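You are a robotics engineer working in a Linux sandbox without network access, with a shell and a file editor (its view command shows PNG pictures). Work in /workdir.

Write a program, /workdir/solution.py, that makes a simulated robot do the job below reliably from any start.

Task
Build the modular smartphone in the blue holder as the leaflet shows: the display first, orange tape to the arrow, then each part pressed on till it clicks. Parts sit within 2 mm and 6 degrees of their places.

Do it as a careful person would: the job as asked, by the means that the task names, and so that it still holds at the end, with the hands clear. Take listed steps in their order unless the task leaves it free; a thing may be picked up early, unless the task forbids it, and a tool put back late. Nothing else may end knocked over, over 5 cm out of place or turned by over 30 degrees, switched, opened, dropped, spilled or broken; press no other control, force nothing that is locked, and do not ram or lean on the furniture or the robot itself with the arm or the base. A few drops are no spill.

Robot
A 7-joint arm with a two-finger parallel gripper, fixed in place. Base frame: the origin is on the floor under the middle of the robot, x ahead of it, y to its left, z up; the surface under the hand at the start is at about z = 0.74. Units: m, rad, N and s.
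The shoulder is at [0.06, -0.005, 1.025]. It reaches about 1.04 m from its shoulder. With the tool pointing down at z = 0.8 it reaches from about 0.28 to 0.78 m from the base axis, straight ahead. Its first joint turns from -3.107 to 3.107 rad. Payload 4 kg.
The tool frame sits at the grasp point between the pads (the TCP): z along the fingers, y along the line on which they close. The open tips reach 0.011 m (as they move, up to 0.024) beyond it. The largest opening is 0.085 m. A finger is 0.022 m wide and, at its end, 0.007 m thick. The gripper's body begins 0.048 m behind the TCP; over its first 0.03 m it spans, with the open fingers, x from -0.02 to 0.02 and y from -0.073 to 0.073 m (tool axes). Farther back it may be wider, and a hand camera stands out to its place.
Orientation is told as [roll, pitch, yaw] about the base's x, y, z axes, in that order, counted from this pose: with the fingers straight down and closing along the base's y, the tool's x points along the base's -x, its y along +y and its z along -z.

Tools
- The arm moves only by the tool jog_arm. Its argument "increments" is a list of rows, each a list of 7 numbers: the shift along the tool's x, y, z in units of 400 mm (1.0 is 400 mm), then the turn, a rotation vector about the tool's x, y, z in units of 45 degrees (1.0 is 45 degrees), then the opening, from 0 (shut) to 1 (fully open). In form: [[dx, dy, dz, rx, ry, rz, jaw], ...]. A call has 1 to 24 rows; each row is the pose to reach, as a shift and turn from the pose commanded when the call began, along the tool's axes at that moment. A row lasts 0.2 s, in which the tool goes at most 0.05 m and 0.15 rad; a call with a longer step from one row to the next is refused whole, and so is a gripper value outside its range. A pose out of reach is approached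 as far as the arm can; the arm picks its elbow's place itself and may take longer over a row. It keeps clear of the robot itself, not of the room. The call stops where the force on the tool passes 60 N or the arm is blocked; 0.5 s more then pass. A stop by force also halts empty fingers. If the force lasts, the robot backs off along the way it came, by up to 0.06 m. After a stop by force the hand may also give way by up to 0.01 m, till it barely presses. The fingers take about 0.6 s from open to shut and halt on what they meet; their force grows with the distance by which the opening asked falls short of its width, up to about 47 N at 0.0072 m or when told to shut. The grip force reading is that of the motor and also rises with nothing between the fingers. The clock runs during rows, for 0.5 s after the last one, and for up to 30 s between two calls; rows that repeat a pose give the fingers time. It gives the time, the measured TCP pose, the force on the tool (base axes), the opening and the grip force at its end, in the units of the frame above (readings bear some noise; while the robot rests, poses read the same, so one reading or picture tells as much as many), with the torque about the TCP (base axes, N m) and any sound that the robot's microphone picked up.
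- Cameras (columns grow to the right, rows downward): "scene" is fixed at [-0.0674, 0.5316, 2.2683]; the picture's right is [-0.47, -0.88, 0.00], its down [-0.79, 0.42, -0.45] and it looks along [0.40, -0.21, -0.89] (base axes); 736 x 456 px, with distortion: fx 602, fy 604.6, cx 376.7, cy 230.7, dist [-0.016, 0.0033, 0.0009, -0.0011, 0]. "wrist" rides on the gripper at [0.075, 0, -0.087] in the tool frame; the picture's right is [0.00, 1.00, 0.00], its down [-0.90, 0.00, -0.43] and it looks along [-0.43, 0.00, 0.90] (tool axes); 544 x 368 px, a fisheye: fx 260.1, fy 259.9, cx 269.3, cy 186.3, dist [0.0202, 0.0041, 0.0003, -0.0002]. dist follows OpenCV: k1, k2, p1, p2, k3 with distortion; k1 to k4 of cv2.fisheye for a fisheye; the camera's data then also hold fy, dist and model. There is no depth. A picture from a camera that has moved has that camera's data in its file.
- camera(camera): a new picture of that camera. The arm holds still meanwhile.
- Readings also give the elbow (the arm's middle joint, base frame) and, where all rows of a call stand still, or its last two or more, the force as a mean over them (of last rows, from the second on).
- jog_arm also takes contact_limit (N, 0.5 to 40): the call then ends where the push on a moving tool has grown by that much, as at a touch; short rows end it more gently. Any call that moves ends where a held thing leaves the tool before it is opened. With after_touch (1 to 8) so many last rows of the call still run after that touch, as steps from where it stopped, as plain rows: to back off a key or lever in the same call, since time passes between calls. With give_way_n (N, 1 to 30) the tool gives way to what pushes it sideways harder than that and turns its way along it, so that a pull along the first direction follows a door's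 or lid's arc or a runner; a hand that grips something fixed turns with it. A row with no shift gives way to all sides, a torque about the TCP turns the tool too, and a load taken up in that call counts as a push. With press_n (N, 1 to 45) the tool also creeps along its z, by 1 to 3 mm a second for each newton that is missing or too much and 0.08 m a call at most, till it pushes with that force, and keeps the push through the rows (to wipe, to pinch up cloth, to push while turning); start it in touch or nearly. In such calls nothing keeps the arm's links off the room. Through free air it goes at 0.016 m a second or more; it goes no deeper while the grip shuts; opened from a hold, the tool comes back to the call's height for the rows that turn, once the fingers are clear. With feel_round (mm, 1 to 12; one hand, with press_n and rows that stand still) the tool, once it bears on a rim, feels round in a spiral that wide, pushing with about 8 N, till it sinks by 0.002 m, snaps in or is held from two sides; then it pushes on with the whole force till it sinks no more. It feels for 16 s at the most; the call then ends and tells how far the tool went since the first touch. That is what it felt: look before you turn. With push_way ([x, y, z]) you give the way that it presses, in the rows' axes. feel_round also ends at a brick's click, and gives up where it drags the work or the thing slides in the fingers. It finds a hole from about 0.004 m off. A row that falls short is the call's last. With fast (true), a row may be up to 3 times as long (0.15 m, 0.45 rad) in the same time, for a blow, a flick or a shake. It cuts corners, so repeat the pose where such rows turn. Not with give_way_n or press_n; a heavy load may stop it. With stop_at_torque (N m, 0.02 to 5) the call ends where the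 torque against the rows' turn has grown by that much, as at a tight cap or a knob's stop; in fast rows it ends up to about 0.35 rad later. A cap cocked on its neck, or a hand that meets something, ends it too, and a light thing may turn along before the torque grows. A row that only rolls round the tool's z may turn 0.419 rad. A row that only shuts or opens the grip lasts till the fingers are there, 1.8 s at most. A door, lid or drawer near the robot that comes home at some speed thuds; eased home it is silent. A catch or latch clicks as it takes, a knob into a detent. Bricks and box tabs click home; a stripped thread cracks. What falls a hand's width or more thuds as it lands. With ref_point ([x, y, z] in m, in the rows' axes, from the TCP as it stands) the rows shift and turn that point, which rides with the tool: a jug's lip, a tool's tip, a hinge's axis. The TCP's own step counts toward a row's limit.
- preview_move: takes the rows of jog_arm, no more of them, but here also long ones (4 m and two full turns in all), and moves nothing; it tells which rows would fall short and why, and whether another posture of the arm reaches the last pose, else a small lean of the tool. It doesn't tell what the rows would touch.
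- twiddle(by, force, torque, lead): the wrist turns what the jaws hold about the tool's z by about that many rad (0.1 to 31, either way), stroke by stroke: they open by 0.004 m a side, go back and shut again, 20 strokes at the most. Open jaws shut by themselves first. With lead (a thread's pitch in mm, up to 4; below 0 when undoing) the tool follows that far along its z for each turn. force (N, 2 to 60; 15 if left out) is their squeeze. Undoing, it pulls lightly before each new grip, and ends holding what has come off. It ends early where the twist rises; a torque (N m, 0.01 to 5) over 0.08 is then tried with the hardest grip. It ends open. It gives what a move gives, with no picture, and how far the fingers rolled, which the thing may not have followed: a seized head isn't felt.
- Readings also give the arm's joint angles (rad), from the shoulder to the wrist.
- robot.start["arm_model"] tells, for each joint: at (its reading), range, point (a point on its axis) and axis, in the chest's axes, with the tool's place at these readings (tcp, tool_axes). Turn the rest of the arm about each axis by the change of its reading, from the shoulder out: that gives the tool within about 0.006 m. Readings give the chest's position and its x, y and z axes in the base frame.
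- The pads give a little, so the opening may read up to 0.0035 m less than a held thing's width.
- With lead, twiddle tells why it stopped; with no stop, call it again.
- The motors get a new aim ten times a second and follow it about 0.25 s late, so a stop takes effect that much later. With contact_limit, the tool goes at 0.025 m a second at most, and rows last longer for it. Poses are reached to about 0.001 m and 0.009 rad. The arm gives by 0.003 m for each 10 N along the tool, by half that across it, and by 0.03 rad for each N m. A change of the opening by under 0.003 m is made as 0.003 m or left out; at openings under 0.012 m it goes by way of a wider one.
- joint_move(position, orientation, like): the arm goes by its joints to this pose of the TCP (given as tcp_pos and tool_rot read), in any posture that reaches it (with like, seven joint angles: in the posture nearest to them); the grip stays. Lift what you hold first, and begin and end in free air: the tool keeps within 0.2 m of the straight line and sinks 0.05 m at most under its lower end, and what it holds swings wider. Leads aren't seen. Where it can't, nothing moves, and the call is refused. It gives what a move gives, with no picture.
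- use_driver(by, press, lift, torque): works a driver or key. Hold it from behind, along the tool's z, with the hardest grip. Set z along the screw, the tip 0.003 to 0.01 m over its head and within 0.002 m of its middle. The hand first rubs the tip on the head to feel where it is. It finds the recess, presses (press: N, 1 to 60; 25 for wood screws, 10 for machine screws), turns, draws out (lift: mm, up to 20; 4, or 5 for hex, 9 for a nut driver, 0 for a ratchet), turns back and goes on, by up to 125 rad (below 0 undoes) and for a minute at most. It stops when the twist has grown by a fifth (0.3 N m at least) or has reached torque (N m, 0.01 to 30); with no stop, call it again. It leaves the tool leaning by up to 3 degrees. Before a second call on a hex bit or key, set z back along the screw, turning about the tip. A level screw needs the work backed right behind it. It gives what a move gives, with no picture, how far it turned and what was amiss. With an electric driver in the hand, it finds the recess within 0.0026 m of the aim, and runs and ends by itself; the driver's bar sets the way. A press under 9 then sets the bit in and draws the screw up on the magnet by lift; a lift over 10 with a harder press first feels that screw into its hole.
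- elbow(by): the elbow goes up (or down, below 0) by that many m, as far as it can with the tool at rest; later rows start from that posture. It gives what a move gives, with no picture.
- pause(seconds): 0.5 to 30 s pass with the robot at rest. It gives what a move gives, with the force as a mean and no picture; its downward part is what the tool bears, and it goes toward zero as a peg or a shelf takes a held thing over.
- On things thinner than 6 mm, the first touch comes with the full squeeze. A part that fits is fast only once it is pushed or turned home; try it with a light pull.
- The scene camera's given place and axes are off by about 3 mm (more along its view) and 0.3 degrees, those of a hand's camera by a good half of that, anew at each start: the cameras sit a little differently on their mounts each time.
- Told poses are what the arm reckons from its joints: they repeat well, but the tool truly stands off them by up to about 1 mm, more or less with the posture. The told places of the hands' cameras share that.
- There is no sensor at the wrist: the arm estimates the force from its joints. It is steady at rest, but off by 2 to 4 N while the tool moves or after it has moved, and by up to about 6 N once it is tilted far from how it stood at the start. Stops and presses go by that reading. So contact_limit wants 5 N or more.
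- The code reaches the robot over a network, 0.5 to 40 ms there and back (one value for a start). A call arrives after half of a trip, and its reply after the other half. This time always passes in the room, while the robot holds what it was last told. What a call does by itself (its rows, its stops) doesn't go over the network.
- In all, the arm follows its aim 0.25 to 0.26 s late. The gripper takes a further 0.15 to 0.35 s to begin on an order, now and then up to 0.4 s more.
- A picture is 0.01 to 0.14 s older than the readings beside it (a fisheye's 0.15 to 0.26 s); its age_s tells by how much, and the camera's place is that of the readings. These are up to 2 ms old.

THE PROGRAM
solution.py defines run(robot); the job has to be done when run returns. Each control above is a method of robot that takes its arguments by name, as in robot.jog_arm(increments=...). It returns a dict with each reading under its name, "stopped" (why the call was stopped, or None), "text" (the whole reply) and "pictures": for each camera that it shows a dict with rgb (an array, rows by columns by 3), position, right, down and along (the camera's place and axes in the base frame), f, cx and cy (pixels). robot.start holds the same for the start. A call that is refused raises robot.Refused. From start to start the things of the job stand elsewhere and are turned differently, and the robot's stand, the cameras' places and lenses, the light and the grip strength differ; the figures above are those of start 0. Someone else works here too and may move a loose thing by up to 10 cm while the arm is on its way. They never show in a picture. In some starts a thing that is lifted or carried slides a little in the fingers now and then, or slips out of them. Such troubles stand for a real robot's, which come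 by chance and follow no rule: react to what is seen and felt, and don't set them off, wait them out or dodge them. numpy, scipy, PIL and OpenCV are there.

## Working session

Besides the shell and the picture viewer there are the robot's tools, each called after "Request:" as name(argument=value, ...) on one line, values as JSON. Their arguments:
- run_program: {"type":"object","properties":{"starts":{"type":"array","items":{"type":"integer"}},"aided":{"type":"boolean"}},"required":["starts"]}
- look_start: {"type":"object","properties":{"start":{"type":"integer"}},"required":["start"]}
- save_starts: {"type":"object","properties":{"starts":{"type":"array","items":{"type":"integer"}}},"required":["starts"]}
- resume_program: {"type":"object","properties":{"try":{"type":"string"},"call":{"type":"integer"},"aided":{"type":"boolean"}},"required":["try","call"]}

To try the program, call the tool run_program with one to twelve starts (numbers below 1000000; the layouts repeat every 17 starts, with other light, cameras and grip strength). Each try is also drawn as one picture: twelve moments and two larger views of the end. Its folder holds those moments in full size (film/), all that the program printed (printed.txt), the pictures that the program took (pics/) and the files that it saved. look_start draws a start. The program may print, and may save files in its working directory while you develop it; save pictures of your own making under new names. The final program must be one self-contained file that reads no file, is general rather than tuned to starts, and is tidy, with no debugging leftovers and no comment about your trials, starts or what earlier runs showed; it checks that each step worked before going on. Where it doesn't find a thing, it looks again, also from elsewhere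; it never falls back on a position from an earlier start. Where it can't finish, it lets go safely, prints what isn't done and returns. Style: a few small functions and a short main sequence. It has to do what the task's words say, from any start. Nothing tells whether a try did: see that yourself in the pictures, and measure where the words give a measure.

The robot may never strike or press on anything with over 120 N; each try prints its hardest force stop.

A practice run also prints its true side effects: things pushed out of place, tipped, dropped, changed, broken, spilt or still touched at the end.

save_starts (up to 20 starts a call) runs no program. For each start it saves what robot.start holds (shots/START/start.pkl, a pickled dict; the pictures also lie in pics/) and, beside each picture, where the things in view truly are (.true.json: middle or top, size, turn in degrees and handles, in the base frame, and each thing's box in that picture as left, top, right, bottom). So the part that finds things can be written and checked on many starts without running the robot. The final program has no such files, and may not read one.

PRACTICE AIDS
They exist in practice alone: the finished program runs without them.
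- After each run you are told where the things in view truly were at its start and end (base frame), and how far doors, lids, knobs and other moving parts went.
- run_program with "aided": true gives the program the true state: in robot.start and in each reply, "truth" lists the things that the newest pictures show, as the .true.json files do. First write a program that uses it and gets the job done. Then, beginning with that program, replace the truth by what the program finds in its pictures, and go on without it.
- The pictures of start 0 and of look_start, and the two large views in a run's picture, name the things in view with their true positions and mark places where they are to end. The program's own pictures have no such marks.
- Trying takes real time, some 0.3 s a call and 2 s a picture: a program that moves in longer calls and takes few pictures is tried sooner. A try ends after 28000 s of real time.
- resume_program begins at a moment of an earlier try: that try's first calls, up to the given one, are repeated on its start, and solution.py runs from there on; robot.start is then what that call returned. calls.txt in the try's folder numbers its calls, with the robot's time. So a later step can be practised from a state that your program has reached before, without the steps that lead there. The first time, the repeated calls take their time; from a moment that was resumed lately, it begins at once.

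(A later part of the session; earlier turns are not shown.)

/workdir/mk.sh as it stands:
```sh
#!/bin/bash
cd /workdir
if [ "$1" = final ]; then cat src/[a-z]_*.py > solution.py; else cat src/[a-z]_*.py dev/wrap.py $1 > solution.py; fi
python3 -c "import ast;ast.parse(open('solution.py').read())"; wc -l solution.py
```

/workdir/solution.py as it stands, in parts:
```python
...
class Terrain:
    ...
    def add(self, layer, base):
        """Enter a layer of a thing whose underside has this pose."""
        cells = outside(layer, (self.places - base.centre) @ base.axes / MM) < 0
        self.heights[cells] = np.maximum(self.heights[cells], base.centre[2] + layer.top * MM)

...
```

```bash
cd /workdir && cat src/e_hand.py src/f_holder.py src/g_bench.py
```

```text
# ---------------------------------------------------------------- the hand

STROKES, STROKE_TURN, ROCKING = 21, 0.07, 0.055


class Unfinished(Exception):
    """The job cannot be carried on."""


class Hand:
    """Moves the tool by base-frame poses, takes pictures, and keeps the latest readings."""

    def __init__(self, robot):
        self.robot, self.reply = robot, robot.start
        self.opening, self.snaps, self.pops = OPEN, 0, 0
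        self.mount, self.gains, self.offsets = np.zeros(6), None, []

    @property
    def pose(self):
        offset = np.mean(self.offsets, 0) if self.offsets else 0
        return Pose(np.array(self.reply['tcp_pos']) + offset, tool_axes(self.reply['tool_rot']))

    @property
    def push(self):
        return self.reply['wrist_force'][2]

    @property
    def clicks(self):
        """How many parts have been heard to snap in and stay in."""
        return self.snaps - self.pops

    def holds(self, width):
        return self.reply['grasp_force'] > 4 and -4 * MM < self.reply['gripper_width'] - width < 1.5 * MM

    def note(self, reply):
        """Keep a reply's readings and count the parts heard to snap in and to pop out; False if its move was stopped."""
        self.reply = {**self.reply, **reply}
        self.snaps += str(reply.get('heard')).count('snap')
        self.pops += str(reply.get('heard')).count('pop')
        return not reply['stopped']

    def look(self):
        self.note(self.robot.pause(seconds=0.5))
        self.note(self.robot.camera(camera='wrist'))
        data = self.reply['pictures']['wrist']
        if self.gains is None:
            self.gains = white_balance(data['rgb'])
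        picture = Picture(data, self.mount, self.gains, self.reply['gripper_width'])
        self.offsets.append(picture.tool.centre - self.reply['tcp_pos'])
        return picture

    def jog(self, steps, **options):
        """Run (shift, turn) steps, given in base axes from the present pose; False if they were stopped."""
        axes = self.pose.axes
        rows = [[*(shift @ axes / 0.4), *(turn @ axes / (np.pi / 4)), self.opening / OPEN] for shift, turn in steps]
        return self.note(self.robot.jog_arm(increments=np.array(rows).tolist(), **options))

    def set_opening(self, opening):
        self.opening = float(np.clip(opening, 0, OPEN))
        self.jog([(STILL, STILL)] * 3)

    def go(self, goal, step=0.04, **options):
        """Move in a straight line, by so much a row; False if the move was stopped."""
        for _ in range(8):
            now = self.pose
            shift, start, swing = goal.centre - now.centre, tool_angles(now), tool_angles(goal) - tool_angles(now)
            count = int(max(np.linalg.norm(shift) / step, np.abs(swing).sum() / 0.14)) + 1
            shares = np.minimum(np.arange(1, min(count + 1, 24) + 1) / count, 1)
            steps = [(shift * s, now.turn_to(Pose(None, tool_axes(start + swing * s)))) for s in shares]
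            if not self.jog(steps, **options):
                return False
            if count <= 24 and np.linalg.norm(goal.centre - self.pose.centre) < 4 * MM and np.abs(self.pose.turn_to(goal)).max() < 0.03:
                return True
        return False

    def unwind(self):
        """Bring the arm into its usual posture, high over the bench."""
        self.rise(0.88)
        self.note(self.robot.joint_move(position=[0.52, 0.12, 1.06], orientation=[0, 0.2, np.pi], like=[0.2, 0.3, 0, 1.2, 0, 1.3, 0]))

    def travel(self, goal, step=0.04):
        """Move through free air. The tool is levelled for a wide turn, lest the wrist flip, and a stuck arm is unwound."""
        for attempt in range(3):
            (_, pitch, yaw), (_, last_pitch, last_yaw) = tool_angles(self.pose), tool_angles(goal)
            stages = [goal]
            if abs(last_yaw - yaw) > 0.35 and max(abs(pitch), abs(last_pitch)) > 0.4:
                middle = at_height((self.pose.centre + goal.centre) / 2, max(self.pose.centre[2], goal.centre[2]))
                middle -= at_height(middle - SHOULDER, 0) * max(0, 1 - 0.66 / apart(middle, SHOULDER))
                stages[:0] = [Pose(middle, tool_axes([0, 0, turn])) for turn in (yaw, last_yaw)]
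            if all(self.go(stage, step) for stage in stages):
                return True
            if 'left the tool' in str(self.reply['stopped']) and self.reply['grasp_force'] < 4:
                break
            if attempt == 1 or not self.reply['stopped']:
                self.unwind()
        return False

    def settle(self, goal):
        """Take up the joints' slack till the tool stands at the goal, or bears on something."""
        rest = self.push
        for _ in range(7):
            shift, turn = (goal.centre - self.pose.centre).clip(-0.02, 0.02), self.pose.turn_to(goal).clip(-0.1, 0.1)
            if np.abs(shift).max() < 0.4 * MM and np.abs(turn).max() < 0.007 or self.push > rest + 7:
                break
            self.jog([(0.8 * shift, 0.6 * turn * (np.abs(turn) > 0.004))])

    def rise(self, height):
        """Go straight up till the TCP is at least this high."""
        now = self.pose
        return now.centre[2] > height - 2 * MM or self.go(Pose(at_height(now.centre, height), now.axes), step=0.012)

    def bear_down(self, goal, force, deepest=1.5 * MM):
        """Go down on a goal's line and push straight, against the arm's give, till a click, this force or this depth
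        under the goal. Gives the step that takes the push off again."""
        arms = [goal.centre - SHOULDER, goal.centre - self.reply['elbow']]
        bends = [np.cross(arm, UP) / 1300 for arm in arms]
        give = sum(np.cross(bend, arm) for bend, arm in zip(bends, arms)) + 0.0003 * UP
        rest, snaps, aim, load = self.push, self.snaps, self.pose.centre[2], 0
        for _ in range(60):
            height, push = self.pose.centre[2], self.push - rest
            if push > force or height < goal.centre[2] - deepest or self.snaps > snaps:
                break
            stride = give[2] * np.clip((force - push) / 3, 2.5, 6)
            aim -= stride
            more = (max(0, (height - aim - stride / 2) / give[2]) if push > 2.5 else 0) - load
            shift = -give * more if load + more else 0.5 * (goal.centre - self.pose.centre)
            load += more
            if not self.jog([(at_height(shift, -stride), -sum(bends) * more)] * 2):
                return STILL, STILL
        if self.snaps > snaps:
            self.jog([(STILL, STILL)] * 3)
        return at_height(give * load, max(self.pose.centre[2] - aim, 0)), sum(bends) * load

    def ease_off(self, shift, turn):
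        if not self.reply['stopped']:
            self.jog([(shift * share, turn * share) for share in (0.3, 0.6, 0.85, 1, 1)])

    def press(self, goal, force, deepest=1.5 * MM):
        """Bear down and ease off; gives the height over the goal at which the push ended."""
        back = self.bear_down(goal, force, deepest)
        height = self.pose.centre[2] - goal.centre[2]
        self.ease_off(*back)
        return height

    def work_in(self, goal, force):
        """Bear down on a tight round part, and twist it one way and back while rocking the fingertips on it, till it clicks;
        then press it level."""
        snaps, back = self.snaps, self.bear_down(goal, force)
        for stroke, turn in enumerate(np.repeat([1, -1], STROKES) * STROKE_TURN):
            if self.snaps > snaps or self.reply['stopped']:
                break
            leans = about('z', stroke + np.arange(12) * np.pi / 4)[:, :, 0] * ROCKING * np.r_[0.6, np.ones(9), 0, 0][:, None]
            turns = np.outer(np.minimum(np.arange(1, 13) / 10, 1), UP * turn)
            self.jog([(STILL, swing) for swing in (Rot.from_rotvec(leans) * Rot.from_rotvec(turns)).as_rotvec()])
        self.ease_off(*back)
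        if self.snaps > snaps:
            self.press(goal, force - 8)


# ---------------------------------------------------------------- finding the holder

TRAVEL = 0.812
CALIBRATION_VIEWS = [(180, 0, (0, 0.11, 0.1)), (180, 0, (0, -0.11, 0.1)), (90, 0.1, (-0.08, 0, 0.1)), (90, 0, (0, 0, 0.08)),
                     (180, 0.5, (0, 0, 0.07)), (270, 0.45, (0, 0, 0.07)), (270, 0, (-0.1, 0, 0.1)), (270, 0, (0, 0, 0.08)),
                     (180, 0, (0, 0, 0.07))]


def viewpoint(p, yaw, pitch):
    """A tool pose at p, pitched otherwise and drawn in as far as the reach demands."""
    for extra, pull in grid([*np.arange(0, 0.55, 0.05), -0.1, -0.2, -0.3], np.arange(0, 0.3, 0.01)):
        tool = Pose(p - pull * at_height(p - SHOULDER, 0), tool_axes([0, pitch + extra, yaw]))
        if not strain(tool):
            return tool
    return Pose(p, tool_axes([0, 0, yaw]))


def area(centre, reach, pitch):
    span = np.arange(-reach, reach + 1e-9, pitch)
    places = grid(span, span, [0]) + centre
    return places[apart(places, centre) < reach]


def find_holder(hand):
    """Look for the blue holder from above, and from other places till it is seen."""
    hand.unwind()
    for x, y in [(0.55, 0.0), (0.55, 0.3), (0.45, -0.25), (0.4, 0.15), (0.4, 0.45)]:
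        hand.go(viewpoint(np.array([x, y, 1.05]), np.pi, 0.35))
        picture = hand.look()
        found = search(HOLDER, [picture], area(at_height(picture.eye, TABLE), 0.4, HOLDER.pitch), UPRIGHT)
        if found and found[0][0] > 0.4:
            return found[0][1]
    raise Unfinished('the blue holder was not found')


def calibrate(hand, holder):
    """View the holder from all round and touch its pad; fits the camera's mount and gives the pose of the pad's top."""
    pictures = []
    for yaw, pitch, offset in CALIBRATION_VIEWS:
        hand.go(viewpoint(holder.centre + offset, np.radians(yaw), pitch))
        pictures.append(hand.look())
    holder = fit_mount(hand, holder, pictures, None)
    hand.set_opening(0)
    touch = Pose(holder.centre + UP * (8 * MM + tip_reach(0)), tool_axes([0, 0, np.pi]))
    hand.go(touch.moved(UP * 6 * MM), step=0.012)
    hand.settle(touch.moved(UP * 5 * MM))
    error = hand.press(touch, 7, deepest=5 * MM)
    hand.rise(TRAVEL)
    if abs(error) > 4.5 * MM:
        raise Unfinished("the holder's pad was not felt where it was seen")
    holder = fit_mount(hand, holder, pictures, holder.centre[2] + error)
    return towards_arrow(holder, pictures).moved(UP * 8 * MM)


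def fit_mount(hand, holder, pictures, height):
    """Fit the holder's pose and the camera's mount together; height is that of the holder's middle, if known."""
    def misfits(x):
        for picture in pictures:
            picture.set_mount(x[4:])
        known = 0 if height is None else (holder.centre[2] + x[2] - height) / (0.02 * MM)
        return np.r_[misfit(holder.moved(x[:3], UP * x[3])), known, x[4:] / scale[4:] * 0.3]

    scale = np.array([MM, MM, MM, 0.005] + [MM] * 3 + [0.005] * 3)
    for reach in (9, 6, 4, 3, 2, 1.5, 1.5):
        misfit = edge_misfit(HOLDER, holder, pictures, reach)
        start = np.r_[0, 0, 0 if height is None else height - holder.centre[2], 0, hand.mount]
        x = least_squares(misfits, start, x_scale=scale, loss='cauchy', f_scale=reach / 4).x
        misfits(x)
        holder, hand.mount = holder.moved(x[:3], UP * x[3]), x[4:]
    if grade(HOLDER, holder, pictures) < 0.25:
        raise Unfinished('the blue holder could not be measured')
    return holder


def towards_arrow(holder, pictures):
    """The holder's pose, with its long axis pointing to the end that bears the orange arrow."""
    ends = [holder, holder.moved(STILL, UP * np.pi)]
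    orange = [np.mean([picture.shows(end.place(ARROW), ORANGE) for picture in pictures]) for end in ends]
    if abs(orange[0] - orange[1]) < 0.15:
        raise Unfinished("the holder's arrow was not seen")
    return ends[np.argmax(orange)]


# ---------------------------------------------------------------- finding the parts

SURE, LIKELY, POSSIBLE = 0.7, 0.5, 0.4
ON_RIM = 2.8 * MM
STAND_SHARE, LOOSE_TOP = 0.72, 0.76
HOLDER_HULL = grid(np.linspace(-0.085, 0.085, 9), np.linspace(-0.048, 0.048, 5), [-0.016, 0])
# From the holder's middle: the station's extent, and the foot of the leaflet, which leans back by so much.
STATION_X, STATION_Y, LEAFLET_X, LEAFLET_LEAN = (-0.25, 0.35), (-0.45, 0.34), 0.125, 0.45
LANES = np.arange(-0.5, 0.5, 0.005)


def ring_marks(pictures, places):
    """From 0 to 1 for each place: a dark rim, round a dark or glaring middle, stands out from bare ground on all sides.
    Views that slant a little count most."""
    rays = about('z', np.arange(12) * np.pi / 6)[:, :, 0]
    sums, weights = np.zeros((2, len(places)))
    for picture in pictures:
        distances = apart(places, picture.eye)
        near = distances < 0.35
        circles = np.float32([places[near, None] + rays * radius * MM for radius in (2, 6.2, 10.5)])
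        middle, rim, beyond = picture.brightness(circles)
        contrast = np.clip([1 - rim / beyond, np.maximum(1 - middle / beyond, (middle - 210) / 80)], 0, 0.5).sum(0)
        ground = picture.shows(circles[2], GROUND)
        weight = picture.sees(circles[2]).all(1) * distances[near] ** 2 / (0.01 + distances[near] ** 2) ** 3
        sums[near] += weight / (1 / (contrast * ground + 0.03)).mean(1)
        weights[near] += weight
    return sums / (weights + 1)


class Terrain:
    """A raster of heights: the table's, and those of the things on it whose shapes and places are known."""

    def __init__(self, pad):
        ranges = np.arange(*STATION_X, MM), np.arange(*STATION_Y, MM)
        self.places, self.counts = pad.centre + grid(*ranges, [0]), np.array([len(steps) for steps in ranges])
        self.heights = np.full(len(self.places), TABLE)
        for layer in HOLDER.layers[:2] + STOPS:
            self.add(layer, pad.moved(-UP * HOLDER.size[2]))

    def add(self, layer, base):
        """Enter a layer of a thing whose underside has this pose."""
        cells = outside(layer, (self.places - base.centre) @ base.axes / MM) < 0
        self.heights[cells] = np.maximum(self.heights[cells], base.centre[2] + layer.top * MM)

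    def under(self, points):
        steps = np.int32((points[:, :2] - self.places[0, :2]) / MM + 0.5).clip(0, self.counts - 1)
        return self.heights[steps @ [1, self.counts[0]]]


class Bench:
    """The holder's pad, the parts fitted so far, and pictures of the bench in which to look for the others."""

    def __init__(self, hand):
        self.hand, self.fitted, self.taken, self.close = hand, 0, set(), []
        self.blocked, self.bezel_shift = np.ones_like(LANES), STILL
        self.pad = calibrate(hand, find_holder(hand))
        self.terrain = Terrain(self.pad)
        self.survey(0)

    def seat(self, part):
        seat = self.pad.carrying(Pose(np.array(part.seat) * MM + UP * part.shape.size[2] / 2, np.eye(3)))
        return seat.moved(self.bezel_shift) if part.shape is RING else seat

    def sits(self, part, pose):
        """Whether a part lies in its seat, though perhaps not yet pressed home."""
        inner = pose.within(self.seat(part))
        turn = 0 if part.shape.round else wrap(inner.yaw, np.pi if part.turnable else 2 * np.pi)
        return apart(inner.centre, STILL) < 1.6 * MM and abs(inner.centre[2]) < ON_RIM and abs(turn) < 0.08 and inner.tilt < 0.1

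    def measure_bezel(self):
        """No ribs guide a lens ring, so its seat is moved by how far the close views show the bezel off its place."""
        seat = self.seat(BEZEL)
        seen = fit(Shape(4, BEZEL.shape.layers[0]), seat, self.close, LYING)
        self.bezel_shift = at_height(seen.centre - seat.centre, 0).clip(-1.2 * MM, 1.2 * MM)

    def on_holder(self, points, margin):
        u, v, _ = np.abs((points - self.pad.centre) @ self.pad.axes).T
        return (u < 0.085 + margin) & (v < 0.048 + margin)

    def note_fitted(self, part):
        self.terrain.add(part.shape.layers[0], self.seat(part).moved(-UP * part.shape.size[2] / 2))
        self.fitted += 1

    def note_taken(self, part, pose):
        """A part's stand, somewhat smaller than the part, stays behind when it is first taken."""
        self.emptied.append(pose.centre)
        if part.name not in self.taken and self.on_stand(part, pose):
            self.terrain.add(Layer('mat', *part.shape.size[:2] * STAND_SHARE / MM, 0, top=0), Pose(at_height(pose.centre, STAND), pose.axes))
        self.taken.add(part.name)

    def floor(self, points):
        """The terrain's height under these points, or a mat's where the close views show one."""
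        on_mat = np.mean([picture.shows(points * [1, 1, 0] + UP * MAT, GREEN_MAT) for picture in self.close], 0) > 0.45
        return np.maximum(self.terrain.under(points), MAT * on_mat)

    def cluttered(self, points):
        """From 0 to 1 for each point: a loose thing may lie over it, as no close view shows bare ground behind that space."""
        spaces = points + UP * np.array([1, 4, 7, 10, 13])[:, None, None] * MM
        bare = np.max([picture.shows(spaces, GROUND) for picture in self.close], 0)
        return ((1 - bare) * (spaces[..., 2] < LOOSE_TOP)).max(0)

    def grounds(self, p, reach, pitch):
        """Places round p on which a part may rest: the table, mats and stands, or the holder and what is fitted in it."""
        places = area(at_height(p, 0), reach, pitch)
        on = self.on_holder(places, 0)
        return np.vstack([places[on] + np.outer(self.terrain.under(places[on]), UP)] + [places[~on] + UP * z for z in (TABLE, MAT, STAND)])

    def on_stand(self, part, pose):
        return abs(pose.centre[2] - part.shape.half_height(pose.axes) - STAND) < 3 * MM and not self.on_holder(pose.centre, 0)

    def past_leaflet(self, points):
        """How far these points lie behind the plane of the leaflet, and whether something stands in their lanes."""
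        x, y, z = (points - self.pad.centre).T
        return np.maximum(x - LEAFLET_X - LEAFLET_LEAN * z, 0), np.interp(y, LANES, self.blocked) > 0

    def risk(self, tool, opening):
        """0 if the arm reaches a pose with the hand clear of the leaflet and over the things on the bench, else more."""
        hull = tool.place(hand_hull(opening))
        low = np.where(self.on_holder(hull, 0.025), 0.028, 0.003) + self.pad.centre[2] - hull[:, 2]
        return strain(tool) + 30 * np.prod(self.past_leaflet(hull), 0).max() + 200 * max(0, *low[4:])

    def travel(self, goal, step=0.04):
        """Move through free air, keeping in front of the leaflet on the way to and from places beside it."""
        ends = [self.hand.pose, goal] if apart(self.hand.pose.centre, goal.centre) > 0.02 else []
        depths = [self.past_leaflet(tool.place(hand_hull(OPEN)))[0].max() for tool in ends]
        stages = [tool.moved(np.array([-depth, 0, 0])) for tool, depth in zip(ends, depths) if depth > 0.02]
        return all(self.hand.travel(stage, step) for stage in stages + [goal])

    def look_from(self, tool):
        self.hand.rise(TRAVEL)
        self.hand.opening = OPEN
        if self.hand.reply['joint angles'][5] < 0.1:
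            self.hand.unwind()
        self.travel(tool)
        picture = self.hand.look()
        picture.holder = picture.cover(self.pad.place(HOLDER_HULL))
        return picture

    def survey(self, shift):
        """Take pictures of the whole station, from places shifted by so much, and see where the table behind it is bare."""
        sideways = np.array([0.3, 0.15, 0, -0.15, -0.3]) + shift
        stations = [(-0.2, y, 0.3) for y in sideways] + [(-0.03, sideways[-1], 0.9)] + [(-0.03, y, 0.4) for y in sideways[::-1]]
        self.emptied = []
        self.pictures = [self.look_from(viewpoint(at_height(self.pad.centre + [x - abs(shift) / 2, y, 0], 0.87), np.pi, pitch))
                         for x, y, pitch in stations]
        self.map_lanes()

    def map_lanes(self):
        strips = at_height(self.pad.centre, TABLE) + grid(np.arange(0.17, 0.27, 0.005), LANES, [0])
        bare = np.max([picture.bare_table(strips).reshape(len(LANES), -1).mean(1) for picture in self.pictures], 0)
        self.blocked = np.convolve(bare < 0.9, np.ones(5), 'same')

    def close_views(self, p, span):
        """Three pictures of a thing of this span at p: from the middle, and from both sides, where it glares less."""
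        side = np.copysign([0, 0.085, 0], self.hand.pose.centre[1] - p[1])
        pictures = []
        for aside in (side, -side, STILL):
            views = [(0.3 * pitch + 4 * back, Pose(at_height(p + aside - [np.sin(pitch) * 0.05 + back, 0, 0], TRAVEL + span / 7),
                                                   tool_axes([0, pitch, np.pi])))
                     for pitch, back in grid(np.arange(0, 0.8, 0.05), np.arange(0, 0.2, 0.02))]
            pictures.insert(0, self.look_from(min(views, key=lambda view: view[0] + self.risk(view[1], OPEN))[1]))
        return pictures

    def guesses(self, part, pictures, rests, holder_too):
        """Where these pictures seem to show a part, best first."""
        pitch = part.shape.pitch
        places = self.pad.centre + grid(np.arange(*STATION_X, pitch), np.arange(*STATION_Y, pitch), [0])
        places[:, 2] = np.maximum(self.terrain.under(places) + 3 * MM, MAT + 3 * MM * (part.shape is not RING))
        places = places[(np.prod(self.past_leaflet(places), 0) < 0.03) & (holder_too | ~self.on_holder(places, 3 * MM))]
        if part.shape is RING:
            found = [(mark, place) for mark, place in zip(ring_marks(pictures, places), places) if mark > 0.3]
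        else:
            found = [(mark, pose.centre) for picture in pictures
                     for mark, pose in search(part.shape, [picture], places[apart(places, picture.eye) < 0.22], rests)]
        seen = [] if holder_too else list(self.emptied)
        for mark, place in sorted(found, key=lambda entry: -entry[0]):
            if mark > 0.3 and all(apart(place, other) > 0.015 for other in seen):
                seen.append(place)
                yield place

    def inspect(self, part, p, reach, near):
        """Look closely for a part within reach of p; gives its mark, 0 if it is another part, and its pose.
        Lying in its seat, or on a stand if it hasn't been handled, counts for it."""
        shape, seat = part.shape, self.seat(part)
        self.close = self.close_views(p, shape.size.max())
        places = self.grounds(p, reach + shape.size.max() / 4, shape.pitch / (1.5 if shape.round else 1))
        mark, pose, expected = 0, None, False
        for rests, freedom, turns, weight in shape.postures(near):
            if mark > (0.35 if expected else min(SURE, 0.85 * weight)):
                continue
            found = sorted(search(shape, self.close, places, rests, freedom, turns), key=lambda at: -at[0] * self.solidity(shape, at[1]))
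            found = [seen for _, seen in found if not self.is_fitted(seen)][:1]
            if weight == 1 and part.clicks and apart(p, seat.centre) < 3 * MM:
                found.append(seat.moved(UP * MM))
            for own, seen in (polish(shape, seen, self.close, freedom) for seen in found):
                own *= weight * self.solidity(shape, seen)
                if own > mark:
                    mark, pose, expected = own, seen, weight == 1 and (self.sits(part, seen) or not near and self.on_stand(part, seen))
        if not pose or self.is_fitted(pose) or (mark < SURE or pose.tilt > 0.1) and self.rival_mark(part, pose) > mark:
            return 0, None
        return mark + 0.08 * expected, pose

    def solidity(self, shape, pose):
        """Less than 1 for a pose on the holder whose upper side doesn't stand out over what has been fitted there,
        and for one in which a tiny part could not rest."""
        spots = pose.place(shape.spots[shape.spots[:, 3:6] @ pose.axes[2] > 0.55, :3])
        proud = np.percentile(spots[:, 2] - self.terrain.under(spots), 25)
        share = np.clip(0.7 + proud / (3 * MM), 0.5, 1) if self.on_holder(pose.centre, 0) else 1
        return share if shape.size.max() > 0.02 or self.can_rest(shape, pose) else min(share, 0.7)

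    def can_rest(self, shape, pose):
        """Whether a pose isn't sunk in the terrain, and is held up by it on all sides or lies flat where a loose thing may bear it."""
        hull = pose.place(shape.sides)
        gaps = hull[:, 2] - np.array([self.floor(hull + nudge) for nudge in grid([-1, 0, 1], [-1, 0, 1], [0]) * 1.5 * MM])
        props = (hull[gaps.min(0) < 2.5 * MM] - pose.centre) @ COMPASS.T
        borne = np.abs(pose.axes[2]).max() > 0.97 and hull[:, 2].min() < LOOSE_TOP
        return gaps.max(0).min() > -3 * MM and (borne or props.max(0, initial=-1).min() > -1.5 * MM)

    def is_fitted(self, pose):
        """Whether this is where one of the small parts has been fitted."""
        return any(np.linalg.norm(pose.centre - self.seat(part).centre) < 3 * MM for part in PARTS[2:self.fitted])

    def rival_mark(self, part, pose):
        """The best mark that another loose part, standing upright, gets at this place in the close views."""
        marks = [0]
        for shape in {other.shape for other in PARTS[self.fitted:]} - {part.shape}:
            places = area(at_height(pose.centre, STAND), shape.size.max() / 2, shape.pitch)
            marks += [mark for mark, rival in search(shape, self.close, places, UPRIGHT)[:1]
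                      if (np.abs(pose.within(rival).centre) < shape.size / 2 + [0, 0, 4 * MM]).all()]
        return max(marks)

    def leads(self, part, near, least):
        """Ever wider searches for a part, each as the places at which to look closely, how far round them, and the least mark."""
        if near is None:
            yield self.guesses(part, self.pictures, UPRIGHT, False), 0.02, least
            yield self.guesses(part, self.pictures, part.shape.rests, False), 0.02, least
        else:
            yield [near.centre], 0.04, least
            yield self.guesses(part, self.close, part.shape.rests, True), 0.02, least
        for shift, share in ((0.04, 1), (-0.04, 0.9), (0, 0.8)):
            self.survey(shift)
            yield self.guesses(part, self.pictures, part.shape.rests, True), 0.02, share * POSSIBLE

    def locate(self, part, near, wary):
        """The pose of a part, measured in close views; near is about how it was let go, if it has been handled.
        When wary, a doubtful find is taken only once a new survey has shown nothing better."""
        best, pose = 0, None
        for places, reach, least in self.leads(part, near, SURE if wary else POSSIBLE):
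            for p in islice(places, 5):
                mark, seen = self.inspect(part, p, reach, near)
                if mark > (SURE if wary else LIKELY) and apart(seen.centre, p) < 0.025:
                    return seen
                if mark > best:
                    best, pose = mark, seen
            if best > least:
                best, pose = self.inspect(part, pose.centre, 0.01, near)
                if best > least:
                    return pose
        raise Unfinished(f'the {part.name} was not found')

    def free_place(self, shape, pose):
        """A place on the table in front of the holder with room for a thing and the fingers, away from where it lies now."""
        middle = at_height(self.pad.centre, TABLE) - [0.11, 0, 0]
        picture, table = min(self.pictures, key=lambda picture: apart(picture.eye, middle)), area(middle, 0.16, 2 * MM)
        things = np.vstack([table[~picture.bare_table(table)], area(at_height(pose.centre, TABLE), 5 * MM, 2 * MM)])
        places = area(middle, 0.075, 5 * MM)
        room = np.minimum(cKDTree(things).query(places, 6)[0][:, -1], max(shape.size.max() / 2, 0.035) + 0.015)
        return places[np.argmax(room - 0.1 * apart(places, middle))]
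```

```bash
cd /workdir && cat src/h_grips.py src/i_task.py; cat dev/wrap.py; cat dev/sm.py
```

```text
# ---------------------------------------------------------------- planning grips

# A way to move a part: the tool's poses where it takes it and puts it, the width gripped, the height of the ground that is to be
# felt for first (0 for none), and whether the part goes to its seat.
Way = namedtuple('Way', 'take put width ground seats')
FINGER_EDGE, OVER_GROUND = 0.011, 0.2 * MM
RIGHTING_UP, RIGHTING_DOWN = np.radians([57, -47])
# A lens ring looks round, but catches only near every eighth of a turn; so each new grip twists it on a little.
TWIST = np.radians(9)


def forward(yaw):
    """The level direction from the fingers to the camera."""
    return tool_axes([0, 0, yaw])[:, 0]


def upward(tool):
    """The steepest way up between the fingers, for a unit of height."""
    way = UP - tool.axes[:, 1] * tool.axes[2, 1]
    return way / way[2]


def grip_at(spot, yaw, pitch, width, behind, roll=0):
    """The tool pose with the fingertips' lowest corners so far behind a spot, and level with it."""
    axes = about('ZX', [yaw, roll]) @ tool_axes([0, pitch, 0])
    return Pose(spot - forward(yaw) * behind - axes @ [-FINGER_EDGE, 0, tip_reach(width)], axes)


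def centred(pitch, gap):
    """How far behind a spot the fingertips' corners go for their middles, or edges so far over them, to be at it."""
    return min(FINGER_EDGE, gap / np.tan(pitch + 1e-6))


def grip_yaws(shape, pose, across):
    """The tool's yaws at which the jaws close along this axis of a part."""
    if shape.round and abs(pose.axes[2, 2]) > 0.9:
        return pose.yaw + np.arange(8) * np.pi / 4
    return heading(pose.axes[:, across]) + np.array([0.5, 1.5]) * np.pi


def fingertips(tool, width):
    """Points across one fingertip and then the other, on their way in to a part's width."""
    gaps = np.outer([-1, 1], width / 2 + np.array([-1, 2, 6, 10]) * MM).ravel()
    return tool.place(grid(np.linspace(-0.012, 0.012, 9), gaps, [tip_reach(width)]))


def bite(shape, pose, tool, width):
    """How far both fingers reach down a part's sides."""
    side = pose.within(tool).place(shape.sides)
    side = side[(np.abs(side[:, 0]) < FINGER_EDGE) & (np.abs(side[:, 1]) > width / 2 - 3 * MM)]
    return tip_reach(width) - max(side[sign * side[:, 1] > 0, 2].min(initial=1) for sign in (1, -1))


def overlap(bench, tool, width):
    """How far the closed fingers' inner faces reach down beside a fitted part, by which they would lift the whole phone."""
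    faces = tool.place(grid(np.linspace(-0.0125, 0.0125, 11), np.array([-1, 1]) * (width - MM) / 2,
                            tip_reach(width) - np.arange(0, 16, 1.5) * MM))
    heights = bench.terrain.under(faces)
    return (heights - faces[:, 2])[heights > bench.pad.centre[2] + MM].max(initial=0)


def tip_spot(bench, part, pose, tips):
    """The spot under a part's middle at which the fingertips are so high over its underside, yet off the ground,
    and the height of that ground if it is the table or a mat."""
    bottom = pose.centre[2] - part.shape.half_height(pose.axes)
    on_stand, on_holder = bench.on_stand(part, pose), bench.on_holder(pose.centre, 0)
    raised = on_stand or on_holder and part.shape is RING
    return at_height(pose.centre, bottom + (tips if raised else max(tips, OVER_GROUND))), 0 if on_stand or on_holder else bottom


def seat_ways(bench, part, pose):
    """Ways to take an upright part straight to its seat, with their costs."""
    shape, seat = part.shape, bench.seat(part)
    width, length = shape.size[part.across], shape.size[1 - part.across]
    period = (np.pi / 2 if width == length else np.pi) if part.turnable else 2 * np.pi
    turn = TWIST * (shape is RING) if shape.round else wrap(pose.yaw - seat.yaw, period)
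    level = Pose(pose.centre, about('z', seat.yaw + turn))
    spot, ground = tip_spot(bench, part, pose, part.tips * MM)
    least = 20 if part.thin and not bench.on_stand(part, pose) else 0
    shifts = np.array([0, 20, 40, 51] if length > 0.1 else [0, -2, 2, -4, 4, -6, 6] if length < 0.02 else [0, -11, 11]) * MM
    for yaw, pitch, shift, flip in product(grip_yaws(shape, level, part.across), np.radians(np.arange(least, 56, 5)),
                                           shifts, [0, np.pi][:1 + part.turnable]):
        if shape.round:
            level = Pose(pose.centre, about('z', yaw + (1 - part.across) * np.pi / 2))
        behind = centred(pitch, (0.5 if shape.round else 1.2) * MM) + shift
        if shift <= 0 <= behind or pitch == 0 or length > 0.04:
            take = grip_at(spot, yaw, pitch, width, behind)
            put = Pose(seat.centre, seat.axes @ about('z', flip)).carrying(take.within(level))
            cost = pitch + abs(shift) * (15 if length > 0.1 else 40) + 0.1 * np.linalg.norm(take.turn_to(put))
            yield cost, Way(take, put, width, ground, True)


def rightings(bench, part, pose, across):
    """Grips with which a part that lies on its side or upside down is turned towards upright: cost, way, and last pitch."""
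    shape, width = part.shape, part.shape.size[across]
    spot, ground = tip_spot(bench, part, pose, OVER_GROUND)
    for yaw in grip_yaws(shape, pose, across) if pose.tilt > 0.8 else []:
        half, facing = np.abs(forward(yaw) @ pose.axes) @ shape.size / 2, forward(yaw) @ pose.axes[:, 2]
        if facing > 0.6:
            cost, pitch, end, behind = 1, 0, RIGHTING_UP, half + MM
        elif facing < -0.6:
            cost, pitch, end, behind = 1.3, 0, RIGHTING_DOWN, 2 * FINGER_EDGE - half - MM
        elif pose.axes[2, 2] < -0.8:
            cost, pitch, end = 1.3 + 20 * half, RIGHTING_UP, RIGHTING_DOWN if half > 0.012 else RIGHTING_UP - np.pi / 2
            behind = -1.5 * MM if shape.round else half - 3 * MM
        else:
            continue
        yield cost, Way(grip_at(spot, yaw, pitch, width, behind), None, width, ground, False), end


def lifts(bench, part, pose, across):
    """Grips that just lift a part, however it leans, with the jaws level or rolled with it and as deep as the ground allows:
    cost, way, and the last pitch, which levels it."""
    size, axes = part.shape.size, pose.axes.T
    along, third = sorted({0, 1, 2} - {across}, key=lambda axis: abs(axes[axis, 2]))
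    level = np.cross(UP, axes[along]) * np.sign(np.cross(UP, axes[along]) @ axes[across])
    shifts = np.linspace(-1, 1, 9) * max(10 * MM, size[along] / 2 - 9 * MM)
    for share, sign, pitch, shift in product((0, 0.5, 1), (1, -1), (0, 0.3, 0.5)[part.thin:], shifts):
        line = sign * ((1 - share) * level + share * axes[across])
        line /= np.linalg.norm(line)
        yaw, width = heading(line) - np.pi / 2, np.abs(axes @ line) @ size
        take = grip_at(pose.centre + shift * axes[along], yaw, pitch, width, centred(pitch, MM), np.arcsin(line[2]))
        up = upward(take)
        take = take.moved(-up * (np.abs(axes[[across, third]] @ up) @ size[[across, third]] / 2 + 2 * MM))
        tips = fingertips(take, width)
        room = (tips[:, 2] - bench.floor(tips)).min()
        take = take.moved(up * max(0, OVER_GROUND - room))
        ground = take.place(hand_hull(width))[:, 2].min() - max(room, OVER_GROUND)
        levelling = pitch - np.arcsin(axes[along, 2]) * np.sign(axes[along] @ forward(yaw))
        end = np.clip(levelling, 0, 0.9)
        askew = 3 * np.linalg.norm(np.cross(line, axes[across])) + abs(line[2]) + abs(levelling - end)
        yield 4 + 0.5 * pitch + 20 * abs(shift) + askew, Way(take, None, width, ground, False), end


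def aside_ways(bench, part, pose):
    """Ways to put a part on the free table, on the way turning it towards upright if the grip allows, with their costs."""
    shape, place = part.shape, bench.free_place(part.shape, pose)
    if shape.round:
        pose = Pose(pose.centre, pose.axes @ about('z', np.arctan2(-pose.axes[2, 0], pose.axes[2, 1])))
    yaws = heading(place - SHOULDER) + np.radians([45, -45, 60, -60, 75, -75])
    later = [0.1 * abs(yaw - yaws.mean()) + bench.risk(grip_at(place, yaw + np.pi, RIGHTING_UP, 0.02, 0), 0.02) / 9 for yaw in yaws]
    for across in np.flatnonzero((4.5 * MM < shape.size) & (shape.size < 0.07) & (np.abs(pose.axes[2]) < 0.7)):
        for cost, way, end in chain(rightings(bench, part, pose, across), lifts(bench, part, pose, across)):
            inner = pose.within(way.take)
            corners = np.vstack([inner.place(box(shape.size)), hand_hull(way.width)])
            for yaw, extra in zip(yaws, later):
                axes = tool_axes([0, end, yaw + np.pi * (end >= 0)])
                yield cost + extra, way._replace(put=Pose(at_height(place - axes @ inner.centre, TABLE - (corners @ axes[2]).min()), axes))


def hazards(bench, part, pose, way):
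    """The cost of a shallow bite, of things in the fingers' way, and of poses that are hard to reach."""
    total = np.clip(3 - bite(part.shape, pose, way.take, way.width) / MM, 0, 3) ** 2
    total += 8 * np.clip(overlap(bench, way.take, way.width) / MM - 0.35, 0, 1)
    cluttered = bench.cluttered(fingertips(way.take, way.width + 7 * MM))
    total += 20 * max(0, cluttered.reshape(2, -1).mean(1).max() - 0.05)
    for tool, slack in ((way.take, 0), (way.put, 2 * MM)):
        fingers = np.vstack([fingertips(tool, way.width + slack) - tool.axes[:, 2] * back for back in (0, 6 * MM, 12 * MM)])
        sunk = (bench.terrain.under(fingers) - fingers[:, 2]).max() / MM + min(part.tips, 0) - 0.2
        total += np.interp(sunk, [0, 1, 11], [0, 1, 6]) + bench.risk(tool, way.width + 8 * MM) + 0.05 * abs(tool_angles(tool)[2] - 3.9)
    return total


def alike(way, other):
    """Whether two ways take a part at much the same place and across the same line."""
    tips = [take.place(UP * tip_reach(way.width)) for take in (way.take, other.take)]
    return apart(*tips) < 0.015 and abs(way.take.axes[:, 1] @ other.take.axes[:, 1]) > 0.9


def plan(bench, part, pose, failed):
    """The best way to move a part, unlike the grips that have failed."""
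    level = pose.tilt < np.clip(4 * MM / part.shape.size.max(), 0.07, 0.2)
    least, best = np.inf, None
    for cost, way in chain(seat_ways(bench, part, pose) if level else [], aside_ways(bench, part, pose)):
        cost += 2.5 * sum(alike(way, other) for other in failed)
        if cost < least and (cost := cost + hazards(bench, part, pose, way)) < least:
            least, best = cost, way
    if not best:
        raise Unfinished(f'the {part.name} lies so that it cannot be gripped')
    return best


# ---------------------------------------------------------------- fitting the parts

ATTEMPTS = 36
SNAP_FORCE, RING_FORCE = 47, 34
STOPPING_WAY = 0.025


def take(bench, part, pose, way):
    """Grip a part, feeling for the ground first if that is close under the fingertips. Gives how far the tool is then off the
    planned grip, or None if the fingers could not get round the part or don't hold it."""
    hand, goal, up = bench.hand, way.take, upward(way.take)
    hand.opening = way.width + 8 * MM
    lowest, lowest_open = (goal.place(hand_hull(opening))[:, 2].min() for opening in (way.width, hand.opening))
    over = goal.moved(up * (max(pose.centre[2] + part.shape.half_height(pose.axes), LOOSE_TOP) + 4 * MM - lowest))
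    if not bench.travel(Pose(at_height(over.centre, max(TRAVEL, over.centre[2])), over.axes)):
        return None
    hand.go(over.moved(UP * 2 * MM), step=0.012)
    hand.settle(over)
    if not hand.go(goal.moved(up * MM), step=1.2 * MM, contact_limit=7):
        if bite(part.shape, pose, hand.pose, way.width) < MM:
            return None
        hand.go(hand.pose.moved(up * MM))
    error = 0
    if lowest - way.ground < 2 * MM:
        error = hand.press(goal.moved(up * (way.ground - lowest_open)), 5, deepest=2.5 * MM)
        error = error if error > -2.5 * MM else -0.5 * MM
    hand.settle(goal.moved(up * error))
    hand.set_opening(way.width - (4 if part.thin else 8) * MM)
    if hand.holds(way.width):
        return Pose(hand.pose.within(goal.moved(up * min(error, 0.5 * MM))).centre * [1, 0, 1], np.eye(3))


def carry(bench, part, held, way):
    """Bring the held part, low over the bench, to just over where it is put; False if it was lost on the way."""
    hand = bench.hand
    corners = np.vstack([held.place(box(part.shape.size)), hand_hull(way.width)])
    shares = np.linspace(0, 1, 5) if np.linalg.norm(way.take.turn_to(way.put)) > 0.3 else [1]
    leans = product(np.linspace(tool_angles(way.take), tool_angles(way.put), 9), shares)
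    hang = max(-(corners @ tool_axes(angles * share)[2]).min() for angles, share in leans)
    height = bench.pad.centre[2] + max(0.018, part.seat[2] * MM + 0.008) + hang
    now = hand.pose
    stages = [(Pose(at_height(now.centre, max(height, now.centre[2] + 0.008)), now.axes), 0.012),
              (Pose(at_height(way.put.centre, height), way.put.axes), 0.02), (way.put.moved(UP * 0.008), 0.005)]
    for goal, step in stages:
        arrived = bench.travel(goal, step)
        if not hand.holds(way.width):
            return False
        if not arrived:
            raise Unfinished(f'the arm could not bring the {part.name} to its place')
    hand.settle(way.put.moved(UP * 0.0075))
    return hand.holds(way.width)


def release(hand, more=6 * MM):
    hand.set_opening(hand.reply['gripper_width'] + more)
    hand.rise(TRAVEL)


def press_home(bench, part):
    """Press the part that lies in its seat with the shut fingertips; a lens ring has to be worked in."""
    hand, seat = bench.hand, bench.seat(part)
    top = seat.centre + UP * (part.shape.layers[0].top * MM - part.shape.size[2] / 2)
    holds = grid(seat.yaw + np.array([0, np.pi]), np.arange(0, 0.5, 0.1))
    if part.shape is RING:
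        holds = [(np.pi - STROKES * STROKE_TURN / 2, 0)]
    goals = [grip_at(top, yaw, pitch, 0, centred(pitch, 0.2 * MM)) for yaw, pitch in holds]
    goal = min(goals, key=lambda tool: bench.risk(tool, 0) - tool.tilt + 0.01 * np.linalg.norm(hand.pose.turn_to(tool)))
    hand.opening = 0
    hand.travel(Pose(at_height(goal.centre, TRAVEL), goal.axes))
    hand.go(goal.moved(UP * 0.01), step=0.01)
    hand.settle(goal.moved(UP * 0.007))
    snaps = hand.snaps
    if hand.press(goal, 6) < 4 * MM and hand.snaps == snaps:
        if part.shape is RING:
            hand.work_in(goal, RING_FORCE)
        else:
            hand.press(goal, SNAP_FORCE + 3)
    hand.rise(TRAVEL)


def put_in(bench, part, way):
    """Lower the held part into its seat and press it home. One that would slip in the jaws is let go before it is pressed,
    and a lens ring is left to be looked at first. False if it was pressed right down in the jaws, yet didn't click."""
    hand, snaps = bench.hand, bench.hand.snaps
    slips = part.thin or part.shape.round
    height, lowest = hand.press(way.put, 5, deepest=MM), np.inf
    if not slips and hand.snaps == snaps and hand.holds(way.width):
        lowest = hand.press(way.put, SNAP_FORCE if height < ON_RIM else 12, deepest=MM)
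    release(hand)
    if slips and part.shape is not RING and part.clicks and hand.snaps == snaps and height < ON_RIM:
        press_home(bench, part)
    return hand.snaps > snaps or lowest > MM


def move(bench, part, pose, failed):
    """Take a part and put it in its seat, or aside; gives about how it lies afterwards. A plain part looks the same from both
    sides, and shows that it is upside down only by going in without a click."""
    hand, way = bench.hand, plan(bench, part, pose, failed)
    failed.append(way)
    offset = take(bench, part, pose, way)
    if offset is None:
        release(hand)
        return pose
    bench.note_taken(part, pose)
    held, way = pose.within(way.take.carrying(offset)), way._replace(put=way.put.carrying(offset))
    if not carry(bench, part, held, way):
        lost = hand.pose.carrying(held)
        release(hand)
        return lost.moved((pose.centre - lost.centre) * STOPPING_WAY / max(STOPPING_WAY, apart(pose.centre, lost.centre)))
    failed.clear()
    if not way.seats:
        hand.press(way.put.moved(UP * MM), 4, deepest=0)
        release(hand, 0.014)
    elif not put_in(bench, part, way) and part.shape.plain:
        held = held.reversed()
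    return way.put.carrying(held)


def find(bench, part, near, failed):
    """Locate a part, warily if grips away from its seat keep failing. One that is plain, or stands on its edge, is taken to
    face as it was put."""
    pose = bench.locate(part, near, len(failed) > 1 and apart(near.centre, bench.seat(part).centre) > 0.012)
    if near and (part.shape.plain or abs(pose.axes[2, 2]) < 0.5) and pose.axes[:, 2] @ near.axes[:, 2] < -0.5:
        return pose.reversed()
    return pose


def install(bench, part):
    """Fit a part, from wherever it lies, till it is heard to click or, if it has no catch, seen to sit. One that sits is
    pressed, and set in anew if that fails. If something is heard to pop out, the parts before it are pressed again too."""
    hand, near, failed, pressed = bench.hand, None, [], False
    clicks, pops = hand.clicks, hand.pops
    for _ in range(ATTEMPTS):
        pose = find(bench, part, near, failed)
        if part.shape is RING and apart(pose.centre, bench.seat(part).centre) < 0.01:
            bench.measure_bezel()
        pressed = bench.sits(part, pose) and not pressed
        if pressed and not part.clicks:
            return
        near = pose if pressed else move(bench, part, pose, failed)
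        for loose in PARTS[bench.fitted:0:-1][:3 if hand.pops > pops else 1] if pressed else []:
            if hand.clicks <= clicks:
                press_home(bench, loose)
        if hand.clicks > clicks:
            return
    raise Unfinished(f'the {part.name} could not be fitted')


def put_down(hand):
    """Lower whatever the hand holds till it touches something, and let go."""
    if hand.reply['grasp_force'] > 4 and hand.reply['gripper_width'] > 3 * MM:
        hand.go(Pose(at_height(hand.pose.centre, TABLE), hand.pose.axes), step=2 * MM, contact_limit=7)
    release(hand)


def run(robot):
    hand, bench = Hand(robot), None
    try:
        bench = Bench(hand)
        for part in PARTS:
            install(bench, part)
            bench.note_fitted(part)
    except Exception as problem:
        print(f'Stopped: {problem}. Not fitted:', ', '.join(part.name for part in PARTS[bench.fitted if bench else 0:]))
    put_down(hand)
    hand.rise(0.9)


# ================================================================ development tracing
import pickle, time, traceback, functools
np.set_printoptions(suppress=True, precision=1, linewidth=220)
NAMES=['display module','core frame','vibration motor','charging port module','speaker module','module bracket','logic board','sim holder','radio shield','processor shield','earpiece module','zoom camera','wide camera','slim battery','charging coil','teal back shell','camera bezel','lens ring','lens ring']
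CAP=500
LOG=[]; OUT=[]; STACK=[]; ST={'truth':[], 'part':None, 'n':0}
def say(*a): OUT.append(' '.join(str(x) for x in a))
class Proxy:
    def __init__(s, r): s.r=r; s.start=r.start; s.Refused=r.Refused
    def __getattr__(s, name):
        def call(**kw):
            if ST['n']>5000 or ST['n']-ST.get('n0',0)>(2000 if 'ring' in str(ST['part']) else CAP): ST['n0']=ST['n']; raise RuntimeError('cap')
            rep=getattr(s.r,name)(**kw); ST['n']+=1
            e={k:v for k,v in rep.items() if k not in('pictures','text')}
            e.update(call=name,kw=kw,stack=tuple(STACK),part=ST['part'],n=ST['n'])
            if name=='camera':
                c=rep['pictures'][kw['camera']]; e['cam']=dict(c,rgb=cv2.imencode('.png',c['rgb'])[1]); ST['truth']=rep.get('truth') or []
                h=ST.get('hand')
                if h: e.update(mount=h.mount.copy(),gains=h.gains,width=h.reply['gripper_width'])
            if rep.get('stopped') or rep.get('heard'): say('     #%d'%ST['n'],'/'.join(STACK[-3:]),'t=%.0f'%rep['time_s'],rep.get('stopped') or '',rep.get('heard') or '',np.array(rep['tcp_pos'])*1e3,rep['wrist_force'])
            LOG.append(e); return rep
        return call
def fp(p): return '%s y%.1f t%.0f'%(p.centre*1e3,np.degrees(p.yaw),np.degrees(p.tilt))
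def vs_truth(part,p):
    name=NAMES[[q.name for q in PARTS].index(part.name)]
    T=[t for t in ST['truth'] if t['name']==name]
    if not T or p is None: return ''
    t=min(T,key=lambda t:apart(np.array(t['centre']),p.centre))
    return 'err %s y%.1f (tilt %s)'%((p.centre-t['centre'])*1e3,np.degrees(wrap(p.yaw-np.radians(t['yaw']),np.pi if part.turnable else 2*np.pi)),t['tilt'])
def trace(owner,name,show=None):
    get=(lambda:owner[name]) if isinstance(owner,dict) else (lambda:getattr(owner,name))
    try: f=get()
    except (KeyError,AttributeError): return
    @functools.wraps(f)
    def g(*a,**k):
        STACK.append(name); n0=ST['n']
        if name=='install': ST['part']=a[1].name; ST['n0']=ST['n']; say('==',a[1].name,'#%d'%ST['n'],'t=%.0f'%a[0].hand.reply['time_s'])
        try: r=f(*a,**k)
        except Exception:
            if name in('install','calibrate','find_holder'): say(traceback.format_exc()); print('EXC',traceback.format_exc()[-400:])
            raise
        finally: STACK.pop()
        if show:
            try: say('  '+' '*len(STACK)+name,show(r,n0,*a,**k))
            except Exception as e: say('trace error',name,repr(e))
        return r
    if isinstance(owner,dict): owner[name]=g
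    else: setattr(owner,name,g)
def show_press(r,n0,h,goal,force,**k):
    L=[e for e in LOG if e['n']>n0 and 'tcp_pos' in e]; off=np.mean(h.offsets,0)
    return 'F%s -> %s | '%(force,r if not isinstance(r,float) else round(r*1e3,1))+' '.join('%s%d'%((np.array(e['tcp_pos'])+off-goal.centre)*1e3,e['wrist_force'][2]) for e in L[-4:]).replace('[ ','[').replace('  ',' ')
G=globals()
def ang(t): return '%s@%s'%((t.centre*1e3).round(0).astype(int).tolist(),np.degrees(tool_angles(t))[1:].round(0).astype(int).tolist())
trace(G,'calibrate',lambda r,n0,h,ho:'%s mount %s %s'%(fp(r),h.mount[:3]*1e3,np.degrees(h.mount[3:]).round(2).tolist()))
trace(Bench,'inspect',lambda r,n0,b,part,p,*a,**k:'#%d at %s -> %.2f '%(n0,(p*1e3).round(0),r[0])+(fp(r[1])+' '+vs_truth(part,r[1]) if r[1] else ''))
trace(Bench,'rival_mark',lambda r,n0,*a:'%.2f'%r)
trace(Bench,'survey',lambda r,n0,b,*a,**k:'')
trace(G,'plan',lambda r,n0,*a:'%s -> %s w%.0f %s'%(ang(r.take),ang(r.put),r.width*1e3,'' if r.seats else 'ASIDE roll %.0f bite %.1f'%(np.degrees(np.arcsin(r.take.axes[2,1])),bite(a[1].shape,a[2],r.take,r.width)*1e3)))
trace(G,'take',lambda r,n0,b,part,pose,way:'%s e %s w %.1f F %.0f'%(r is not None,(b.hand.pose.centre-way.take.centre)*1e3,b.hand.reply['gripper_width']*1e3,b.hand.reply['grasp_force']))
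def ring_truth(p):
    T=[t for t in LOG[-1].get('truth') or ST['truth'] if t['name']=='lens ring' and apart(np.array(t['centre']),p)<0.006]
    return [(t['yaw'],t['tilt'],t['centre'][2]) for t in T]
def show_work(r,n0,h,goal,force):
    L=[e for e in LOG if e['n']>n0 and 'increments' in e['kw'] and len(e['kw']['increments'])==12]; off=np.mean(h.offsets,0)
    return 'strokes %d snaps %d | '%(len(L),h.snaps)+' '.join('%s%d'%((np.array(e['tcp_pos'])+off-goal.centre)*1e3,e['wrist_force'][2]) for e in L[::8]+L[-1:]).replace('[ ','[').replace('  ',' ')+' %s'%ring_truth(goal.centre)
trace(Hand,'work_in',show_work)
trace(Bench,'measure_bezel',lambda r,n0,b:'%s'%(b.bezel_shift*1e3))
trace(G,'correct_aim',lambda r,n0,b,part,pose:'%s ring %s true %s'%(b.aim*1e3,(pose.centre-b.seat(part).centre)*1e3,[t['yaw'] for t in ST['truth'] if t['name']=='lens ring' and apart(np.array(t['centre']),pose.centre)<0.005]))
trace(Hand,'unwind',lambda r,n0,h:'#%d'%n0)
trace(G,'carry',lambda r,n0,b,*a,**k:'%s w %.1f F %.0f'%(r,b.hand.reply['gripper_width']*1e3,b.hand.reply['grasp_force']))
trace(Hand,'press',show_press)
for _n in('install','release','press_home','put_in','find_holder'): trace(G,_n)
_init=Hand.__init__
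def _i(s,r): _init(s,r); ST['hand']=s
Hand.__init__=_i
#EXTRA
_run=run
def run(robot):
    t0=time.time(); c0=time.process_time()
    try: _run(Proxy(robot))
    except Exception: say(traceback.format_exc()); print('EXC',traceback.format_exc()[-300:])
    finally:
        open('trace.txt','w').write('\n'.join(OUT)+'\n'); pickle.dump(LOG,open('log.pkl','wb'))
        print('calls',ST['n'],'snaps',ST['hand'].snaps,'pops',ST['hand'].pops,'last',ST['part'],'real %.0f cpu %.0f'%(time.time()-t0,time.process_time()-c0))
# summary per part: attempts
import sys,glob,re
for d in sorted(glob.glob('/workdir/runs/'+sys.argv[1]+'*')):
    out=[]; 
    for blk in open(d+'/trace.txt').read().split('== ')[1:]:
        name=blk[:blk.index('#')].strip(); n=int(re.search(r'#(\d+)',blk)[1])
        ins=blk.count(' inspect '); tf=blk.count('take False'); cf=blk.count('carry False'); pl=blk.count(' plan '); asd=blk.count('ASIDE'); sv=blk.count('survey'); uw=blk.count('unwind'); pr=len(re.findall(r'press F(47|50)',blk)); f60=blk.count('60 N')
        if pl>1 or ins>1+(name=='display') or sv or uw or pr>1 or f60: out.append('%s#%d(%s)'%(name.replace(' lens','').split()[0],n,' '.join('%s%d'%(k,v) for k,v in dict(ins=ins,plan=pl,tf=tf,cf=cf,aside=asd,surv=sv,unw=uw,hard=pr,F60=f60).items() if v)))
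    print(d.split('/')[-1],' '.join(out))
```

```bash
cd /workdir && ./mk.sh final && awk '{ if (length($0)>130) c++; if (length($0)>m) m=length($0) } END {print c, m}' solution.py && awk 'length($0)>130 {print FILENAME":"NR": "length($0)}' solution.py; python3 -m pyflakes solution.py 2>&1 | head; python3 - <<'E'
import ast,re,collections
src=open('/workdir/solution.py').read(); t=ast.parse(src)
names=set()
for n in ast.walk(t):
    if isinstance(n,(ast.FunctionDef,ast.ClassDef)): names.add(n.name)
for n in t.body:
    if isinstance(n,ast.Assign):
        for x in ast.walk(n):
            if isinstance(x,ast.Name) and isinstance(x.ctx,ast.Store): names.add(x.id)
    if isinstance(n,(ast.Import,ast.ImportFrom)):
        for a in n.names: names.add(a.asname or a.name)
for n in ast.walk(t):
    if isinstance(n,ast.Attribute) and isinstance(n.ctx,ast.Store): names.add(n.attr)
print([k for k in sorted(names) if len(re.findall(r'\b'+k+r'\b',src))<2])
print(sorted(((f.end_lineno-f.lineno+1,f.name) for f in ast.walk(t) if isinstance(f,ast.FunctionDef)),reverse=True)[:8])
E
head -3 solution.py; grep -n "print\|open(" solution.py; ls runs | tail -5
```

```text
1417 solution.py
16 141
solution.py:362: 131
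solution.py:363: 131
solution.py:536: 138
solution.py:547: 138
solution.py:548: 134
solution.py:550: 136
solution.py:629: 136
solution.py:636: 134
solution.py:887: 141
solution.py:905: 139
solution.py:990: 137
solution.py:997: 135
solution.py:1011: 135
solution.py:1210: 132
solution.py:1217: 139
solution.py:1229: 135
python3.13: No module named pyflakes
['run']
[(23, 'take'), (22, 'move'), (22, 'lifts'), (21, 'search'), (21, 'inspect'), (21, 'bear_down'), (20, 'seat_ways'), (20, 'press_home')]
import numpy as np
import cv2
from collections import namedtuple
1415:        print(f'Stopped: {problem}. Not fitted:', ', '.join(part.name for part in PARTS[bench.fitted if bench else 0:]))
062_start133
063_start126
063_start128
063_start131
063_start133
```

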